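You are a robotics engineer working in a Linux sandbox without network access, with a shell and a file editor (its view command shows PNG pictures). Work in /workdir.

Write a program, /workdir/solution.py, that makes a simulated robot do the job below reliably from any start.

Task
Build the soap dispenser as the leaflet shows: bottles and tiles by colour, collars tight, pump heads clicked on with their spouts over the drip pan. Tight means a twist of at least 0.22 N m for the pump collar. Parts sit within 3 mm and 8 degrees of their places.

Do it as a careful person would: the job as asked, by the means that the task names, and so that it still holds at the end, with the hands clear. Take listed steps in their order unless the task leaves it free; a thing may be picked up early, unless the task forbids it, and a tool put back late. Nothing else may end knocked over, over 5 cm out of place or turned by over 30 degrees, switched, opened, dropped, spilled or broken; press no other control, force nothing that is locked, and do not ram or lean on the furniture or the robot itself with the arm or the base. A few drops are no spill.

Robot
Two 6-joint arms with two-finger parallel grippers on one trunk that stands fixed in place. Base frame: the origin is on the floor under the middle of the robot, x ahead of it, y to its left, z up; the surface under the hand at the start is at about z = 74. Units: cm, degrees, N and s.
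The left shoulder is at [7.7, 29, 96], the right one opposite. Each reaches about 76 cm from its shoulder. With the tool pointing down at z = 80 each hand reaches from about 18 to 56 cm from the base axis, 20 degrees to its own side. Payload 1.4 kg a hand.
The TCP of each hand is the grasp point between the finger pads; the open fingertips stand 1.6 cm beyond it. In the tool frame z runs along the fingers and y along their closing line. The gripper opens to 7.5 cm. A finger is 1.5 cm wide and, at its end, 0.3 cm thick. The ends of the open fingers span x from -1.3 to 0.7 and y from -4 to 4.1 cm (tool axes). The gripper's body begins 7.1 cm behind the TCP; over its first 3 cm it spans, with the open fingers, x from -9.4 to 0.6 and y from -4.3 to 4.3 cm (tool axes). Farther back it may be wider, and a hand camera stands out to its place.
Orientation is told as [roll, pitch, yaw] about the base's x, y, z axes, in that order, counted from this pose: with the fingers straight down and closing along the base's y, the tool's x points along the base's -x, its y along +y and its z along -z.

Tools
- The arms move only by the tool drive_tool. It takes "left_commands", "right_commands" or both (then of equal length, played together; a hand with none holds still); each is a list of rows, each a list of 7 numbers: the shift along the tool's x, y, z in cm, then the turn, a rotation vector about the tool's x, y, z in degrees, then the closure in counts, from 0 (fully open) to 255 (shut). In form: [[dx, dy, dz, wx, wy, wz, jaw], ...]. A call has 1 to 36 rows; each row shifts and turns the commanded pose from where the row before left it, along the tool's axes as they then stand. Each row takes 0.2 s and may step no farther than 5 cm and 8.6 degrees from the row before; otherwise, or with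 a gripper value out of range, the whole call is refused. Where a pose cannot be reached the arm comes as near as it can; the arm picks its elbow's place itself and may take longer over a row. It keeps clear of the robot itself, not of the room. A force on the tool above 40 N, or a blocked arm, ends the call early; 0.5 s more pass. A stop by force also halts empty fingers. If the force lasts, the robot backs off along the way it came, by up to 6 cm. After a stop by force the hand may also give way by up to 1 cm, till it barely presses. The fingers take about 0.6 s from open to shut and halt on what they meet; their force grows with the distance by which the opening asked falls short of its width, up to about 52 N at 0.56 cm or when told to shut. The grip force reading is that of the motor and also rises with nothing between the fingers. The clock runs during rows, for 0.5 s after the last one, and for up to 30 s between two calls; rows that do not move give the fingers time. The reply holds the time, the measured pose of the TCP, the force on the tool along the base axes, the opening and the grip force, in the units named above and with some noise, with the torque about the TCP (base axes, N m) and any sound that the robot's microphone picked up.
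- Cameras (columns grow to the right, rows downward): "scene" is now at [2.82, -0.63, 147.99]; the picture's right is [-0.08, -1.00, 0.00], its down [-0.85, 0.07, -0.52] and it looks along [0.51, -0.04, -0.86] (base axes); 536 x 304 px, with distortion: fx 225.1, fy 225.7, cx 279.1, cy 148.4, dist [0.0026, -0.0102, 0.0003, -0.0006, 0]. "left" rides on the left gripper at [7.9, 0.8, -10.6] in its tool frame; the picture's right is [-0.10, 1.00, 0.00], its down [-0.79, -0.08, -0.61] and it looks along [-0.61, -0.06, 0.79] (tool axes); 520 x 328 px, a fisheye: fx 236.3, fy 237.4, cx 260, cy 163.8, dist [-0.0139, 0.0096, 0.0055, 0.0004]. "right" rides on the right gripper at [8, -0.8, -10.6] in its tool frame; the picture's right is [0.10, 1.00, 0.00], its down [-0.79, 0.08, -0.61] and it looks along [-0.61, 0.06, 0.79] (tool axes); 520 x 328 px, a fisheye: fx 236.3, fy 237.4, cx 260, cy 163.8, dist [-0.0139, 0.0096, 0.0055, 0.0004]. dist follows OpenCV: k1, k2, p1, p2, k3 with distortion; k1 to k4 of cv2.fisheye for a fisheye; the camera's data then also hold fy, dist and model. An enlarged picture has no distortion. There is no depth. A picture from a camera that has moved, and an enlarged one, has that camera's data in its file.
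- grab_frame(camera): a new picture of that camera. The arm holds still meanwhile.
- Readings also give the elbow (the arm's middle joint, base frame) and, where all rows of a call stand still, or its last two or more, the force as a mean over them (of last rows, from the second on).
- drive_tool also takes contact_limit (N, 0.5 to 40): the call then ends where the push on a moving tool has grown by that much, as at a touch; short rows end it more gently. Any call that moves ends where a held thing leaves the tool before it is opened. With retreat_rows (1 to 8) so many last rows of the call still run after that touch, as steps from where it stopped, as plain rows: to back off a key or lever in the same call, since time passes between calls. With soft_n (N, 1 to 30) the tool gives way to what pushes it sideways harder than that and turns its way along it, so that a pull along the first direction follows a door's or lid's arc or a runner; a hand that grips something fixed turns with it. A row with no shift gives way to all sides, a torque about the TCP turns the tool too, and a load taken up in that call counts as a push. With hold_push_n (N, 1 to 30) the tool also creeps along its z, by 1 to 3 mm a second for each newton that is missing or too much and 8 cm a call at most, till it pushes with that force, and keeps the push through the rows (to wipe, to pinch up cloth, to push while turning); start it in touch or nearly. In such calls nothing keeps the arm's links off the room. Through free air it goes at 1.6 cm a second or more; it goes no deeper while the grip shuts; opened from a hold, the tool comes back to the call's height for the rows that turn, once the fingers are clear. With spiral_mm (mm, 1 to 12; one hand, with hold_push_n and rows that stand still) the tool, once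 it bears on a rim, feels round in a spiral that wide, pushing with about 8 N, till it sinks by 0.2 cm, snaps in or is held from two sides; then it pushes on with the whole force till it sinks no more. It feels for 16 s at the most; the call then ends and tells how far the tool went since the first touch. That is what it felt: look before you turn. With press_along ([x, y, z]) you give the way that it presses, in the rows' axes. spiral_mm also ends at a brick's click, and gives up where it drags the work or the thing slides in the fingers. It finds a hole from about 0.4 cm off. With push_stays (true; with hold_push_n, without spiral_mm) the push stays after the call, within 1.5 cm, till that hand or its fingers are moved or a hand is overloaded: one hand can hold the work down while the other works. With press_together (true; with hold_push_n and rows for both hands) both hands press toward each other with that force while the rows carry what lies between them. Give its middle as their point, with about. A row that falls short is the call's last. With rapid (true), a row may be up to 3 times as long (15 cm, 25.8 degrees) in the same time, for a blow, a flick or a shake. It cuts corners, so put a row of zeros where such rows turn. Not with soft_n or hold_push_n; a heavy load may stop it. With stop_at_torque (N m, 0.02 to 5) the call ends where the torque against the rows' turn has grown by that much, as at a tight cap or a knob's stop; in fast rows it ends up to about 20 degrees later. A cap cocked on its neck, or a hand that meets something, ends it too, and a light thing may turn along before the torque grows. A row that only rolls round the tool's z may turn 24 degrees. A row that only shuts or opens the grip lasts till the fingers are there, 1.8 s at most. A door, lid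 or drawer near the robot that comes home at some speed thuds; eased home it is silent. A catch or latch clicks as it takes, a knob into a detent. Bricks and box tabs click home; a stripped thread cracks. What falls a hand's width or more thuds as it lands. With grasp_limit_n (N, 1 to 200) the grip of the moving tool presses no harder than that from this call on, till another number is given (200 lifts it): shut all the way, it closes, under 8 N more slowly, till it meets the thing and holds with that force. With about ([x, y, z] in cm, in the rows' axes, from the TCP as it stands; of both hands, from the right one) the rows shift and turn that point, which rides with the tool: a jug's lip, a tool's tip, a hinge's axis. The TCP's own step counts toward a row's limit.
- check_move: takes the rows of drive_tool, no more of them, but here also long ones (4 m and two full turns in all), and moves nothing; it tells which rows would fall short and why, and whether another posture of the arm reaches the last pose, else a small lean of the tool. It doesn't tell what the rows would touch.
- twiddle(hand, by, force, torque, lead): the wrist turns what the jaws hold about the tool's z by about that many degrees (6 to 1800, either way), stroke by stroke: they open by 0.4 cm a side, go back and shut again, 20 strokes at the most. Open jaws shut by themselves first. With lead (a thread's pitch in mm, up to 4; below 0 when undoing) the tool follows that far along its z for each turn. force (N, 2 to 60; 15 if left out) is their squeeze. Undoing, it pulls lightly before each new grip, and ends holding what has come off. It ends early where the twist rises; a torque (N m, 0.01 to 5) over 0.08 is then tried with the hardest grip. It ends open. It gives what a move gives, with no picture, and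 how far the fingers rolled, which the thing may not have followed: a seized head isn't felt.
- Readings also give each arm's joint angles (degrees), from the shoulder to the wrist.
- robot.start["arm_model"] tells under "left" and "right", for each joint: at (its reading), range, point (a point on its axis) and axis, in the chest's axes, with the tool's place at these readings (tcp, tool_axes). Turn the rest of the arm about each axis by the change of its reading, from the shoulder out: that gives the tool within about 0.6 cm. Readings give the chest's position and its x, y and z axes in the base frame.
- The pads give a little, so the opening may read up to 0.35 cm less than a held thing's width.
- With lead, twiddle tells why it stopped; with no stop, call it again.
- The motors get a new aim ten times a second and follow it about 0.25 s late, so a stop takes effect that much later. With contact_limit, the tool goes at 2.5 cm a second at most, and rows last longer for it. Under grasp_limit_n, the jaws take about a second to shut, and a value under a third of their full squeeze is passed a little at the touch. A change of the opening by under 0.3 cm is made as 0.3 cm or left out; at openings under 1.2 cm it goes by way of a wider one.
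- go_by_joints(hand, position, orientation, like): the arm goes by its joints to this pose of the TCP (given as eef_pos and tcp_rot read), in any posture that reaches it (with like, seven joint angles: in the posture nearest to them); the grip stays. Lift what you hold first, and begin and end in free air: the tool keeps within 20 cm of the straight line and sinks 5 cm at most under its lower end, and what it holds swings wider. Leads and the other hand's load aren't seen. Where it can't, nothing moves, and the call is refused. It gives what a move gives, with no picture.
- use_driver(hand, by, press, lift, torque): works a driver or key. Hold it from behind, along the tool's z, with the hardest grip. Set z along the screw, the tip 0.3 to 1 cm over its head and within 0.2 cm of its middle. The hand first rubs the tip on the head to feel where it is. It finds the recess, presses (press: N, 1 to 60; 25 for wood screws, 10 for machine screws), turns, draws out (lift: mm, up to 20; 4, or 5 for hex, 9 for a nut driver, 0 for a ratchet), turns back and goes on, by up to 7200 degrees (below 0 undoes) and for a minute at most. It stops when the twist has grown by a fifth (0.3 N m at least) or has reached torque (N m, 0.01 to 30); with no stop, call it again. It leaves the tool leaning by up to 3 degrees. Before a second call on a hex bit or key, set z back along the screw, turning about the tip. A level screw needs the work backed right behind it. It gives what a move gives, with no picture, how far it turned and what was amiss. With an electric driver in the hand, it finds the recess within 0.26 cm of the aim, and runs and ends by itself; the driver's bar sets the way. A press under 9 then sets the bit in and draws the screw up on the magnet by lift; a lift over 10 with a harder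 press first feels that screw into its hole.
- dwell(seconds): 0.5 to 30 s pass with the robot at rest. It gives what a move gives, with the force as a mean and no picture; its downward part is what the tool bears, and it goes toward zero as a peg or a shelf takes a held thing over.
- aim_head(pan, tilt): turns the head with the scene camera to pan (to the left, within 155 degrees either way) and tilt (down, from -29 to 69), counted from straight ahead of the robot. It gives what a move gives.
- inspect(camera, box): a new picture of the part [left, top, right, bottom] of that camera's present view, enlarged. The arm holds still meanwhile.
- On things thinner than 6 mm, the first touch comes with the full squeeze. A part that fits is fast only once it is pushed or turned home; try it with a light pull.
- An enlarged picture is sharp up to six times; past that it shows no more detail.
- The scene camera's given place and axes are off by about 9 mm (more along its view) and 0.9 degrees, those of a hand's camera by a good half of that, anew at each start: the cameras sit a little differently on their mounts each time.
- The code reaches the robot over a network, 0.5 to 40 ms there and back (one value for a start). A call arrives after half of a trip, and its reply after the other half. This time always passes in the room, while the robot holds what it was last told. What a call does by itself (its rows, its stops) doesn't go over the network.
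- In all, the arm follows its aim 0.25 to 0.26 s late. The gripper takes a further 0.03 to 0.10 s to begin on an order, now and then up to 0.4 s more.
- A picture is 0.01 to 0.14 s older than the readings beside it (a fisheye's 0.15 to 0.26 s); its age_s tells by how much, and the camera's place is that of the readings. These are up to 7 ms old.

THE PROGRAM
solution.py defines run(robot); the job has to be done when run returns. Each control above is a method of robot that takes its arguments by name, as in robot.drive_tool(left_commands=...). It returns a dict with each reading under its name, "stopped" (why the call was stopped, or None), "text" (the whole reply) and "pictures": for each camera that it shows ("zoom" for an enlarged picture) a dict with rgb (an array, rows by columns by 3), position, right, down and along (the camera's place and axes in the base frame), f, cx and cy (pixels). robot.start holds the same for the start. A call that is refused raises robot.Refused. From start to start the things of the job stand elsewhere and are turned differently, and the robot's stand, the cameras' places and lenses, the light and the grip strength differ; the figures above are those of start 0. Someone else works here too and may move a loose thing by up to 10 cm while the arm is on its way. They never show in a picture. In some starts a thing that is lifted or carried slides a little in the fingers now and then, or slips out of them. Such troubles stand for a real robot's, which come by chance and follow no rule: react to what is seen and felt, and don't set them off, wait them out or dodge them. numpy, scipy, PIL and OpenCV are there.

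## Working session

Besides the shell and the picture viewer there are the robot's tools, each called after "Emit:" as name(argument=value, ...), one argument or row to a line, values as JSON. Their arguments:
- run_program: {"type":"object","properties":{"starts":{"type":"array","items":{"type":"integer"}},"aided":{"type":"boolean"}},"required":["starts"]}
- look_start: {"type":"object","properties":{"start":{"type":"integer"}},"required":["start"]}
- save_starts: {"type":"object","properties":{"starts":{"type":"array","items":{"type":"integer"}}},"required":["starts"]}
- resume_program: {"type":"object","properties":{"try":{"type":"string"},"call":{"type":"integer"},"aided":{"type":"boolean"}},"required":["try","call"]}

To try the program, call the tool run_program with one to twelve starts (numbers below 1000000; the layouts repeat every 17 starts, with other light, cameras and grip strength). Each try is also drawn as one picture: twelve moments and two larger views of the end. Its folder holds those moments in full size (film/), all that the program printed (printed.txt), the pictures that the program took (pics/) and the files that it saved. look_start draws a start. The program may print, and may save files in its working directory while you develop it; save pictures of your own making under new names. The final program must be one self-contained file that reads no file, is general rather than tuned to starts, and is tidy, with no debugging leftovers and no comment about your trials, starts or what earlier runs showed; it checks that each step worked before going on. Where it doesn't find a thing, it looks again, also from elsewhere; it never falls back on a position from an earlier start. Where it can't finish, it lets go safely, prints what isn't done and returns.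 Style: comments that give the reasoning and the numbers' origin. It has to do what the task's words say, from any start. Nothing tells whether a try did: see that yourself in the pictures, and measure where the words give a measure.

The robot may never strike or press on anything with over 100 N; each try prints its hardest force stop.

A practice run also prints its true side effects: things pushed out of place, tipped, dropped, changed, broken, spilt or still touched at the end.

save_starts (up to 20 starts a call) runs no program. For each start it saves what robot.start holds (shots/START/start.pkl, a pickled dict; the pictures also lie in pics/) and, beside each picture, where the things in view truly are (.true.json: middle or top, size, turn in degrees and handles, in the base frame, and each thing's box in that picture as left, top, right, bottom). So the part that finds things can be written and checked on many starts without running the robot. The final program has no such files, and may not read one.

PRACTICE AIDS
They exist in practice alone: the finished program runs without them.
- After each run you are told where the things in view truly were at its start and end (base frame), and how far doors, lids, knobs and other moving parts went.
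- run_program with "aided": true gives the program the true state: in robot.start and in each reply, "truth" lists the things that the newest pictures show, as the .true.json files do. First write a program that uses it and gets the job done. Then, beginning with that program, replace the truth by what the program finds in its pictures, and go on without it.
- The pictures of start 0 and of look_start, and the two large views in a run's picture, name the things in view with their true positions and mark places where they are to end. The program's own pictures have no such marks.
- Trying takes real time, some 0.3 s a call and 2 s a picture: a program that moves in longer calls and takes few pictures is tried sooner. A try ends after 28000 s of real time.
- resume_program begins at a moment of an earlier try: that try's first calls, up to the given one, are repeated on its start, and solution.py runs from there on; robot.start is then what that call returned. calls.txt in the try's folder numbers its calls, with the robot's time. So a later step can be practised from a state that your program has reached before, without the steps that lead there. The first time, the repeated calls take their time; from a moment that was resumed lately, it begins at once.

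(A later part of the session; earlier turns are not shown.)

```bash
cd /workdir && ls && ls src && wc -l src/* && cat fin.sh && ls runs | tail -20
```

```text
__pycache__
ck.sh
fin.sh
mk.sh
mont.py
pics
runs
shots
solution.py
src
src_w5
src_w6
start0
tmp
build.py
debug.py
find.py
geo.py
hand.py
job.py
model.py
parts.py
vision.py
   557 src/build.py
    75 src/debug.py
   240 src/find.py
   159 src/geo.py
   308 src/hand.py
   387 src/job.py
   129 src/model.py
    96 src/parts.py
   338 src/vision.py
  2289 total
#!/bin/sh
cd /workdir; cat src/geo.py src/vision.py src/model.py src/parts.py src/find.py src/hand.py src/job.py src/build.py | grep -v '#DBG' > solution.py
042_start317
042_start318
042_start319
042_start320
042_start322
043_start204
043_start220
043_start307
043_start318
044_start204
044_start220
044_start318
045_start313
045_start319
046_start220
046_start307
046_start313
046_start317
046_start318
046_start322
```

```bash
cd /workdir && cat src/build.py
```

```text
# ----------------------------------------------------------------------------
# The job
# ----------------------------------------------------------------------------

# Heights over the top of a bottle's neck, as felt and seen: the collar's underside where its thread
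# begins and when it is home, and the underside of a head that has clicked on.
COLLAR_LOOSE, COLLAR_HOME, HEAD_HOME = -0.8, -1.5, 2.05
THREAD_PITCH = 0.25
# How far off a part that was put down is likely to be, and may be. Of a collar on its bottle, only the
# height is in doubt; of a head on its stem, the height and the yaw.
PUT_SPREADS = [0.1, 0.1, 0.15, 1, 1, 1.5], [0.5, 0.5, 0.7, 6, 6, 8]
COLLAR_SPREADS = [0.05, 0.05, 0.3, 1, 1, 0.1], [0.2, 0.2, 0.6, 5, 5, 0.1]
HEAD_SPREADS = [0.06, 0.06, 0.1, 1.2, 1.2, 8], [0.1, 0.1, 0.3, 2, 2, 15]
HOOKED = 0.6  # a collar or head that has come this near its seat has caught, and would lift the bottle
# The task asks for 0.22 N m. The joints' friction blurs the reading by about 0.1, and the pads
# slip on the collar at 0.6 and more, without harm to the thread.
TIGHT = 0.38


def height_of(hand, goal):
    """How far the held part is over goal."""
    return offset(hand.pose @ hand.hold, goal)[2]


def sits(part, miss):
    """Whether a part that is seen so far off its seat has gone home. The task allows 3 mm and 8 degrees."""
    # A pan with one end on its fence is 3.8 mm too high there. Sight errs by up to half of that, so
    # a look that comes out the same again and again is believed less.
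    if part.kind is PANS and miss[2] + part.keyed * abs(np.radians(miss[3])) > 0.22 + 0.08 * part.refusals:
        return False
    # The yoke is hard to see among the bottles, but it cannot lie low unless it is in its place.
    return (np.linalg.norm(miss[:2]) < (0.5 if part.kind is YOKES else 0.33) and miss[2] < max(0.3, part.kind.caught)
            and np.linalg.norm(miss[3:5]) < 4 and (abs(miss[5]) < 5 or part.kind.turns is ROUND))


class Seat:
    """The place of a part in the finished dispenser."""

    def __init__(self, kind, colour, T):
        self.kind, self.colour, self.T = kind, colour, T
        self.name = f'{colour} {kind.name}' if colour else kind.name
        self.part, self.done = None, False

    def suits(self, part):
        return part.kind is self.kind and part.colour in (None, self.colour) and not part.built

    def take(self, part):
        self.part, part.T, part.built = part, self.T, True


class Job(Workplace):
    def __init__(self, robot):
        super().__init__(robot)
        self.seats = []
        self.origin = None  # where the held part came from, and how far it goes down into that place

    def prepare(self):
        self.find_kit()
        neck = BASE_TOP + BOTTLE_TOP
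        for kind, x, z in ((TILES, SLOT_X, BASE_TOP), (PANS, PAN_X, BASE_TOP), (BOTTLES, 0, BASE_TOP),
                           (YOKES, 0, BASE_TOP + SHOULDER), (INSERTS, 0, neck), (COLLARS, 0, neck + COLLAR_LOOSE),
                           (HEADS, 0, neck + HEAD_HOME)):  # the leaflet's order
            for colour, y in [(None, 0)] if kind in (PANS, YOKES) else zip(self.order, SOCKET_Y):
                self.seats.append(Seat(kind, colour, self.kit @ pose((x, y, z))))
        for hand in self.hands[::-1]:
            self.take_bearings(hand)
        # What is tall has to be known before the hands go down between the things.
        self.search_by_hand(lambda: all(p.T is not None for p in self.parts if p.kind in (BOTTLES, INSERTS)))

    def build(self):
        for kind in dict.fromkeys(seat.kind for seat in self.seats if not seat.done):
            if kind is BOTTLES:
                self.make_room()
            # A bottle that lies or leans comes last, when there is room round it.
            for seat in sorted((s for s in self.seats if s.kind is kind and not s.done), key=lambda s: any(
                    s.suits(p) and p.colour and (p.T is None or lean_of(p.T) > 8) for p in self.parts)):
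                troubles = []
                while not seat.done:
                    checkpoint(self, seat.name)  #DBG
                    try:
                        self.fill(seat)
                    except Trouble as why:
                        print(f'{seat.name}: {why}')
                        note('TROUBLE', seat.name, why)  #DBG
                        self.recover()
                        troubles.append(str(why))
                        if len(troubles) == 12 or troubles.count(str(why)) == 5:
                            return

    def make_room(self):
        """Moves those small parts into the open that the rising dispenser would shut in."""
        coming = [(s.kind.shapes[s.colour if s.kind is BOTTLES else None], s.T) for s in self.seats
                  if s.kind in (BOTTLES, YOKES, INSERTS, COLLARS)]

        def effort(part, T):
            return min((self.rate_grasps(hand, part, T, self.bodies(part) + coming) + part.kind.reluctance).min()
                       for hand in self.hands)

        for part in self.parts:
            if part.kind in (COLLARS, HEADS) and part.T is not None and effort(part, part.T) > 8:
                plans = [self.plan(part, *place) for place in self.free_places(part, 30) if effort(part, place[0]) < 3]
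                note('ROOM', part.name, part.T[:3, 3], effort(part, part.T), [p and round(p.cost) for p in plans])  #DBG
                if any(plans):
                    plan = min(filter(None, plans), key=lambda plan: plan.cost)
                    plan.final = False
                    try:
                        self.pick(part, plan)
                        self.put(plan)
                    except Trouble as why:
                        print(f'{part.name}: {why}')
                        self.recover()

    def fill(self, seat):
        """Brings a part to the seat and fastens it."""
        for part in self.parts:
            if seat.suits(part) and part.fallen and part.T is None:
                self.follow(part, seat)
        for _ in range(5):
            if seat.part is None:
                part, plan = self.choose(seat)
                note('=====', seat.name, plan.hand.name, 'final', plan.final, 'tilts', tilt_of(part.T @ plan.grasp), tilt_of(plan.goal @ plan.grasp), 'cost', plan.cost, plan.goal[:3, 3])  #DBG
                self.pick(part, plan)
                self.put(plan)
                if plan.final:
                    seat.take(part)
        if seat.part is None:
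            raise Trouble('it was set down again and again on its way')
        if seat.kind is COLLARS:
            self.tighten(seat)
        if seat.kind is HEADS:
            self.secure(seat)
        seat.done = True

    def follow(self, part, seat):
        """Looks whether a part that fell has dropped straight into the seat, or back into the rack."""
        for T in (seat.T, self.origin[0]) if part.kind is INSERTS else (seat.T,):
            if np.linalg.norm((T - part.last)[:2, 3]) < 5 and not self.haunted(T):
                hand, part.T = self.nearer_hand(T), T
                if self.hover(hand, apply(T, (0, 0, part.top)), 8, 0) and self.measure(hand, part, *PUT_SPREADS):
                    note('FOLLOWED', part.name, offset(part.T, T))  #DBG
                    if part.kind is COLLARS and apart(part.T, T)[0] < HOOKED:
                        seat.take(part)
                    return
                part.T = None

    def choose(self, seat):
        """The part for the seat that is easiest to bring there, and the plan for it."""
        parts = [p for p in self.parts if seat.suits(p)]
        parts = [p for p in parts if p.fallen] or parts  # it may lie in the way of the others
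        if all(p.T is None for p in parts) or any(p.T is None and p.last is not None for p in parts):
            self.search(lambda: any(p.T is not None for p in parts))
        parts = [p for p in parts if p.T is not None]
        if not parts:
            self.ghosts.clear()
            raise Trouble('it is nowhere to be seen')
        best = None
        for count in (0, 30, 90, 250):
            for part in parts:
                stops = []
                if part.kind is INSERTS and count:  # it cannot stand, but it can wait in another bottle
                    inserts = [p.T for p in self.parts if p.kind is INSERTS and p.T is not None]
                    stops = [(s.T, INSERTS.entry) for s in self.seats if s.kind is INSERTS and s is not seat
                             and all(apart(T, s.T)[0] >= 1 for T in inserts)]
                plan = self.plan(part, seat.T, part.kind.entry, stops + self.free_places(part, count))
                if plan and (best is None or plan.cost < best[1].cost):
                    best = part, plan
            if best and (count or best[1].cost < 18):
                return best
        for part in parts:  # it may lie close to something, and not quite as it seemed from afar
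            if part.gape < 1 and part.kind is COLLARS:  # a closer look and a narrower grip did not help
                self.rake(part)
            hand, part.gape = self.nearer_hand(part.T), 0.8
            if self.hover(hand, apply(part.T, part.middle), 10, 0):
                self.find_again(hand, part)
        raise Trouble('no hand can take it there')

    def rake(self, collar):
        """Draws a collar that no grip reaches into the open."""
        hand, poses = self.plan_rake(collar)
        note('RAKE', collar.T[:3, 3], _S[-1:])  #DBG
        if hand is None:
            return
        self.use(hand)
        hand.set_jaws(0, grasp_limit_n=10)
        self.travel(hand, poses[0])
        before = collar.T[:3, 3]
        self.find_again(hand, collar, close=True)
        poses = pose(collar.T[:3, 3] - before) @ poses
        try:
            for T in poses:
                hand.glide(hand.line(T, 0.7), 0.2)
        except Trouble:
            hand.move(poses[0], 0.7)  # the hand must not rise from under the rack
            raise
        collar.T = pose(0.9 * (poses[3] - poses[2])[:3, 3]) @ collar.T  # a tenth of the stroke is idle
        hand.lift(4)
        hand.set_jaws(5)

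    def find_again(self, hand, part, close=False):
        """Measures a loose part that was last seen from afar, or close by. If it is gone, it counts as lost."""
        loose = leeway(self.kit, part.solids, part.T)
        if part.fallen or part.kind is INSERTS or 2 < lean_of(part.T) % 90 < 88:
            loose = max(loose, (0.3, 3, 3) if part.fallen else (0.3, 2, 2))
        spreads = [0.5, 0.5, *loose, 4], [1.2, 1.2, *loose, 12]
        if close:
            spreads = [0.12, 0.12, *np.add(loose, (0.08, 0, 0)) / (1.5, 3, 3), 1.5], [0.5, 0.5, *loose, 5]
        if not self.measure(hand, part, *spreads):
            self.miss(part)
            raise Trouble(f'the {part.name} is not where it was')

    def recover(self):
        """Empties the hands and gets them clear, so that a step can begin anew, and in another way."""
        hand, T = self.errand
        hand.mishaps.append(T)
        for hand in self.hands:
            part = hand.held
            for seat in self.seats if part and part.kind in (COLLARS, HEADS) else ():
                if seat.kind is part.kind and apart(hand.pose @ hand.hold, seat.T)[0] < HOOKED:
                    seat.take(part)
                    hand.held = None
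            try:
                if hand.held and hand.width > 0.45 * hand.gripped:
                    self.set_down(hand)
            except Trouble as why:
                print(f'{part.name}: {why}')
            if hand.held:
                part.lose(hand.pose @ hand.hold)
                hand.held = None
            if hand.jaw == counts(0):
                hand.set_jaws(hand.width + 1)
            try:
                hand.lift(max(0.0, min(4, TABLE_TOP + 22 - hand.pose[2, 3])))
            except Trouble:
                pass

    def set_down(self, hand):
        """Sets the held part on the open mat, as it now sits in the fingers, or else back where it was."""
        part, grasp = hand.held, inv(hand.hold)
        places = [self.origin, *self.free_places(part, 40)]
        poses = np.array([T for T, _ in places]) @ grasp
        cost = self.rate(hand, poses, hand.gripped + 0.9, 2.3, self.bodies(part))
        cost += np.linalg.norm((poses - hand.pose)[:, :3, 3], axis=1) / 20
        cost[0] = min(cost[0], 100) + 8
        T, entry = places[cost.argmin()]
        self.put(Plan(hand, grasp, hand.gripped + 0.1, T, T, entry, False, 0))

    # -- taking and placing

    def pick(self, part, plan):
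        self.grip(part, plan)
        if not plan.hand.lift(part.draw + 2):
            raise Trouble(f'the {part.name} does not come free')

    def grip(self, part, plan):
        hand = plan.hand
        self.use(hand)
        hand.jaw = counts(plan.width + part.gape)
        self.travel(hand, up(4) @ part.T @ plan.grasp)
        for n in range(5):
            self.find_again(hand, part, close=n > 0)
            miss = apply(hand.pose, PAD) - apply(part.T @ plan.grasp, PAD)
            note('pick miss', miss, apart(hand.pose, part.T @ plan.grasp)[1])  #DBG
            if np.linalg.norm(miss) < 0.15 + 0.1 * n and apart(hand.pose, part.T @ plan.grasp)[1] < 1.5 + n:
                break
            if n and miss[2] > 0.3 and hand.lag > 0.4 and hand.force[2] > 6:
                raise Trouble(f'the fingers meet something beside the {part.name}')
            # The fingers only go down round the part from right above it.
            hand.approach(up(3 * (np.linalg.norm(miss[:2]) > 1)) @ part.T @ plan.grasp)
        else:
            raise Trouble(f'the hand does not settle at the {part.name}')
        if apply(part.T, part.points)[:, 2].max() < ground(self.kit, part.T[:3, 3]) + 1:
            # So flat a thing is only caught by fingertips that touch the ground.
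            for _ in range(5):
                if hand.lag < 0.6 and hand.force[2] < 6:
                    hand.lift(-0.25)
        hold = inv(hand.pose) @ part.T
        hold[1, 3] -= apply(hold, apply(plan.grasp, PAD))[1]  # the fingers centre what they take
        hand.set_jaws(0, grasp_limit_n=part.kind.squeeze)
        if not plan.width - 0.45 < hand.width < plan.width + 0.3:
            if hand.width < 0.2 and part.fallen:
                self.miss(part)
            raise Trouble(f'the fingers shut to {hand.width} cm on the {part.name}')
        self.origin = part.T, part.draw - 0.5
        self.ghosts.clear()
        hand.heard = ''
        hand.held, hand.hold, hand.grip, hand.gripped = part, hold, hold, hand.width

    def check_hold(self, hand, learn=True, margin=0.2):
        """Looks at the held part and what is round it; gives the part's pose in the room.

        One view fixes a small part's turn less well than its pose before the grip did, so that
        pose counts unless the part fits better by margin after a slide between the pads."""
        part = hand.held
        views = self.survey(hand, apply(hand.pose @ hand.hold, part.middle), part.size, learn)
        T = views[0].T @ inv(hand.mount)
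        roll = np.r_[0, 0, 0, hand.grip[:3, 2]]  # what is round can also roll between the pads
        firm, slid = (self.fit(hand, part, views, T @ hand.grip, T @ pose(PAD),
                               spread(s) + np.outer(roll, roll) * a ** 2)
                      for s, a in (([0.07, 0.04, 0.07, 0.4, 0.6, 0.4], 1), ([0.5, 0.06, 0.6, 1, 8, 1], 6)))
        # The edges of its fence can suit the pale pan better than its own do.
        if slid.support > 0.5 and slid.score > firm.score + margin and not (part.kind is PANS and firm.support > 0.7):
            note('SLID', slid.delta)  #DBG
            hand.grip = hand.hold = inv(T) @ slid.motion @ T @ hand.grip
        elif firm.support > 0.42:
            hand.hold = inv(T) @ firm.motion @ T @ hand.grip
        part.T = T @ hand.hold
        return part.T

    def align(self, hand, goal, within, margin):
        """Brings the held part to goal by sight, unless it comes to bear on something."""
        for n in range(4):
            hand.approach(goal @ inv(hand.hold))
            miss = offset(self.check_hold(hand, margin=margin), goal)
            note('align', miss)  #DBG
            reach = np.linalg.norm(miss[:2]) + 0.5 * abs(np.radians(miss[5])) * hand.held.keyed
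            if reach < within + 0.03 * n and np.abs(miss[3:5]).max() < 1 + 0.3 * n or hand.force[2] > 10:
                break

    def put(self, plan):
        """Sets the held part into its place, lets go and sees that it sits."""
        hand, goal = plan.hand, plan.held_at
        part = hand.held
        self.travel(hand, up(plan.entry + 2) @ goal @ inv(hand.hold))
        self.check_hold(hand)
        if apart(inv(hand.hold), plan.grasp)[1] > 6 and np.isinf(self.rate(
                hand, np.array([goal @ inv(hand.hold)]), hand.width, 0, self.bodies(part))[0]) and plan.final:
            raise Trouble('it has turned too far between the fingers')
        for attempt in range(4):
            self.align(hand, up(plan.entry + 0.4) @ goal, 0.08 if plan.fitted else 0.3, (0.2, 0.04)[attempt % 2])
            told(self, hand, goal)  #DBG
            if self.push_home(plan) or attempt == 3 and not plan.final:
                break
            note('BLOCKED', attempt)  #DBG
            told(self, hand, goal)  #DBG
            hand.lift(max(1.0, plan.entry + 1 - height_of(hand, goal)))
        else:
            raise Trouble('it does not go in')
        self.release(hand, plan.width)
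        part.T = goal = plan.goal
        if part.kind in (COLLARS, HEADS) and plan.final:  # these are looked at as they are fastened
            return
        if part.kind is PANS:  # only its long side tells how high each end is
            self.hover(hand, goal[:3, 3], 14, 0)
        miss = self.examine(hand, part, *PUT_SPREADS, lambda miss: sits(part, miss) or not plan.final)
        if miss is None:
            part.lose(goal)
            raise Trouble('it is not to be seen where it was put')
        if plan.final:
            if not sits(part, miss):
                part.refusals += 1
                raise Trouble('it does not sit right')
            part.T = goal

    def examine(self, hand, part, near, far, good):
        """How far the part is off its supposed pose, or None if it is not to be seen. One view is
        unsure along its line of sight, so a miss that is not good gets a second look from elsewhere."""
        supposed, seen = part.T, []
        part.built = False  # it is no landmark while it is in doubt
        for again in (False, True):
            part.T, yaw = supposed, yaw_of(hand.pose @ pose(R=DOWN))
            if again and not self.hover(hand, apply(supposed, (0, 0, part.top)), 8, yaw - math.copysign(40, yaw)):
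                break
            if self.measure(hand, part, near, far):
                seen.append(part.T)
                note('RESULT', part.name, offset(part.T, supposed))  #DBG
                if good(offset(part.T, supposed)):
                    break
        told(self, hand, supposed)  #DBG
        part.T = between(seen[0], seen[-1], 0.5) if seen else supposed
        return offset(part.T, supposed) if seen else None

    def push_home(self, plan):
        """Takes the held part down into its place, and tells whether it went in."""
        hand, goal, kind = plan.hand, plan.held_at, plan.hand.held.kind
        caught = kind.caught if plan.fitted else 0.8
        self.lower(hand, goal, caught)
        if kind is HEADS and plan.final:
            return height_of(hand, goal) < kind.entry + 0.3 and self.click(hand, goal)
        if kind is PANS and plan.final:
            self.rub_in(hand, goal)
        return height_of(hand, goal) < max(caught, HOOKED * (kind is COLLARS))

    def lower(self, hand, goal, caught):
        """Lowers the held part until it bears on something, more gently once it is less than caught over goal.

        The push shows in the force reading, which friction blurs by 2.5 N, and in how far the soft
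        arm trails its command. Some 7 N slide a part down a lead-in; short steps keep it under 15."""
        top = height_of(hand, goal)
        for _ in range(40):
            height = height_of(hand, goal)
            left = height - hand.lag + 0.5
            if left < 0.05 or max(hand.force[2], 9 * hand.lag) > (7 if height > caught else 4.5):
                break
            hand.lift(-min(left, 1.0 if 2.3 < height < top - 0.7 else 0.45), 0.5, still=1)
        note('felt', offset(hand.pose @ hand.hold, goal))  #DBG

    def rub_in(self, hand, goal):
        """The pan's end mirrors what is round it, which can mislead the eye by its rim's 3 mm. Rubbed
        lengthwise under a light push, it drops inside its fence. The soft arm takes up 1 cm of each stroke."""
        T = hand.poses(hand.aimed)
        for shift in (1.8, -1.8, 0):
            hand.move(pose(shift * goal[:3, 1]) @ T, 0.25)

    def click(self, hand, goal):
        """Presses the held head down its stem until it is heard to snap on, which takes 25 N at the most.
        Tells whether it is on the stem so far that it has to be let go."""
        part, T = hand.held, goal @ inv(hand.hold)
        for force in range(4, 40, 2):
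            hand.press(up(0.4) @ T, force)  # the stem resists over the last 6 mm
            note('click', force, hand.force, offset(hand.pose @ hand.hold, goal), hand.heard)  #DBG
            if part.clicked:  # the step after the snap takes it right home
                break
            part.clicked = 'snap' in hand.heard
            # A head that has missed its stem tips over between the pads.
            tipped = not part.clicked and force in (16, 24) and lean_of(self.check_hold(hand, learn=False)) > 8
            if tipped or hand.force[2] > 31:
                break
        told(self, hand, goal)  #DBG
        hand.press(T, 2)  # pulling would lift the bottle, and pushing would make the arm jump as it lets go
        note('eased', hand.force[2], offset(hand.pose @ hand.hold, goal))  #DBG
        if part.clicked:
            return True
        seen = self.check_hold(hand, learn=False)
        return offset(seen, goal)[2] < HOOKED and lean_of(seen) < 8

    def release(self, hand, width):
        hand.held = None
        hand.set_jaws(width + 0.8)
        hand.lift(4)

    def secure(self, seat):
        """Sees that the head has clicked on with its spout over the pan. If not, it is turned and pressed anew."""
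        part = seat.part
        hand = min(self.hands, key=lambda hand: apart(hand.pose, seat.T)[0])
        for grips_left in (2, 1, 0):
            part.T = seat.T
            miss = self.examine(hand, part, *HEAD_SPREADS, lambda miss: abs(miss[5]) < 5)
            if miss is None and not part.clicked:
                seat.part, part.T, part.fallen = None, up(HOOKED) @ seat.T, True
                self.study(part)
                raise Trouble('it does not sit straight on its stem')
            # Unseen, it is where it was heard to go on. Unheard, it has to be seen home after three full pushes.
            if miss is None or abs(miss[5]) < 5 and (part.clicked or not grips_left and miss[2] < 0.15):
                seat.take(part)
                return
            part.T = up(0 if part.clicked else miss[2]) @ seat.T @ spin(miss[5])
            plan = grips_left and self.plan(part, seat.T, 0)
            if not plan:
                raise Trouble('its spout does not point over the pan' if part.clicked else 'it does not click on')
            hand = plan.hand
            self.grip(part, plan)
            hand.turn(hand.poses(hand.aimed), -offset(part.T, seat.T)[5], still=3, stop_at_torque=0.3)
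            if not part.clicked:
                self.click(hand, seat.T)
            self.release(hand, plan.width)

    # -- the collars

    def strokes(self, seat):
        """The hand, its pose on the collar and the yaws from there through which it can best turn it."""
        best, yaws = None, np.arange(-130, 131, 10)
        for hand, tilt in itertools.product(self.hands, (0, 10, 20, 28, 35, 42, 48, 54)):
            grip = seat.T[:3, 3] + (0, 0, 1.45 + COLLAR_HOME - COLLAR_LOOSE)
            poses = np.array([tool(grip, yaw, tilt) @ pose(-PAD) for yaw in yaws])
            costs = self.rate(hand, poses, 4.3, 4, self.bodies(seat.part))
            for first, steps in itertools.product(range(len(yaws)), range(3, 13)):
                if first + steps < len(yaws):
                    cost = costs[first:first + steps + 1].max() + 60 / steps + (apart(hand.pose, poses[first])[0] > 15)
                    if np.isfinite(cost) and (best is None or cost < best[0]):
                        best = cost, hand, poses[first + steps // 2], -10 * (steps // 2), 10 * (steps - steps // 2)
        if best is None:
            raise Trouble('no hand can turn it')
        note('STROKES', best[0], best[1].name, tilt_of(best[2]), yaw_of(best[2] @ pose(R=DOWN)), best[3:])  #DBG
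        return best[1:]

    def tighten(self, seat):
        """Screws the collar down clockwise, stroke by stroke, until it is tight."""
        part = seat.part
        hand, T, end, start = self.strokes(seat)
        self.use(hand)
        hand.jaw = counts(4.2)
        self.travel(hand, up(4) @ T)
        if self.examine(hand, part, *COLLAR_SPREADS, lambda miss: True) is None:
            seat.part = None
            part.lose(seat.T)
            raise Trouble('the collar is not on its bottle')
        # How far it stands above its home; the hand goes down with it.
        above = np.clip(part.T[2, 3] - seat.T[2, 3] + COLLAR_LOOSE - COLLAR_HOME, 0, COLLAR_LOOSE - COLLAR_HOME)
        if apart(hand.pose, up(4) @ T)[0] > 1.5:
            self.travel(hand, up(4) @ T)
        hand.approach(up(above) @ T)
        for angle in (end, start):  # a look at either end teaches the arm's errors along the stroke
            hand.turn(T, angle, -above, still=2)
            self.survey(hand, apply(part.T, part.middle), part.size)
        turned, friction, tight = 0, [], False
        while not tight and turned < 2200:
            hand.turn(T, start, -above, still=0)
            hand.set_jaws(0, grasp_limit_n=200 if above < 0.2 else 35)
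            if not 2.9 < hand.width < 3.6:
                if part.fallen:
                    seat.part = None
                    self.miss(part)
                raise Trouble(f'the fingers shut to {hand.width} cm on the collar')
            # 2.5 mm of lead press the thread together with 3 or 4 N, and keep the bottle down.
            whole = hand.turn(T, end, 0.25 - above, still=2, stop_at_torque=0.15)
            angle = yaw_of(hand.pose @ inv(T))
            turned += start - angle
            above = max(0.0, above - THREAD_PITCH * (start - angle) / 360)
            if whole:
                friction.append(hand.torque[2])
            elif angle - end > 22:
                tight = self.pull_tight(hand, T, angle, np.median(friction or [0.05]))
            note('stroke', turned, above, whole, hand.torque, tight)  #DBG
            hand.set_jaws(4.2)
        hand.lift(4)
        part.T = home = up(COLLAR_HOME - COLLAR_LOOSE) @ seat.T
        miss = self.examine(hand, part, *COLLAR_SPREADS, lambda miss: miss[2] < 0.3)
        note('TURNED', turned, tight)  #DBG
        if not tight or miss is not None and miss[2] > 0.35:
            raise Trouble('the collar does not come tight')
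        part.T, part.built = home, True

    def pull_tight(self, hand, T, angle, friction):
        """Turns on in small steps, each of which adds about 0.1 N m once the collar is home."""
        hand.set_jaws(0, grasp_limit_n=200)
        sink, most = (T - hand.poses(hand.aimed))[2, 3] + 0.1, 0
        for _ in range(8):
            angle -= 2.5
            hand.turn(T, angle, sink, still=3)
            most = max(most, hand.torque[2] - friction)
            if most > TIGHT:
                break
        hand.turn(T, angle + 2.5, sink, still=2)  # unwinds the arm, so that it does not spring when the fingers open
        return most > TIGHT - 0.06

    def finish(self):
        """Gets the hands clear and says what is left."""
        try:
            self.park(*self.hands)
        except Trouble as why:
            print(why)
        left = [seat.name for seat in self.seats if not seat.done]
        print('The dispenser is built.' if self.seats and not left
              else 'Not done: ' + (', '.join(left) or 'everything'))


def run(robot):
    robot = Counted(robot)  #DBG
    job = Job(robot)
    try:
        job.prepare()
        job.build()
    except Trouble as why:
        print(why)
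    job.finish()
```

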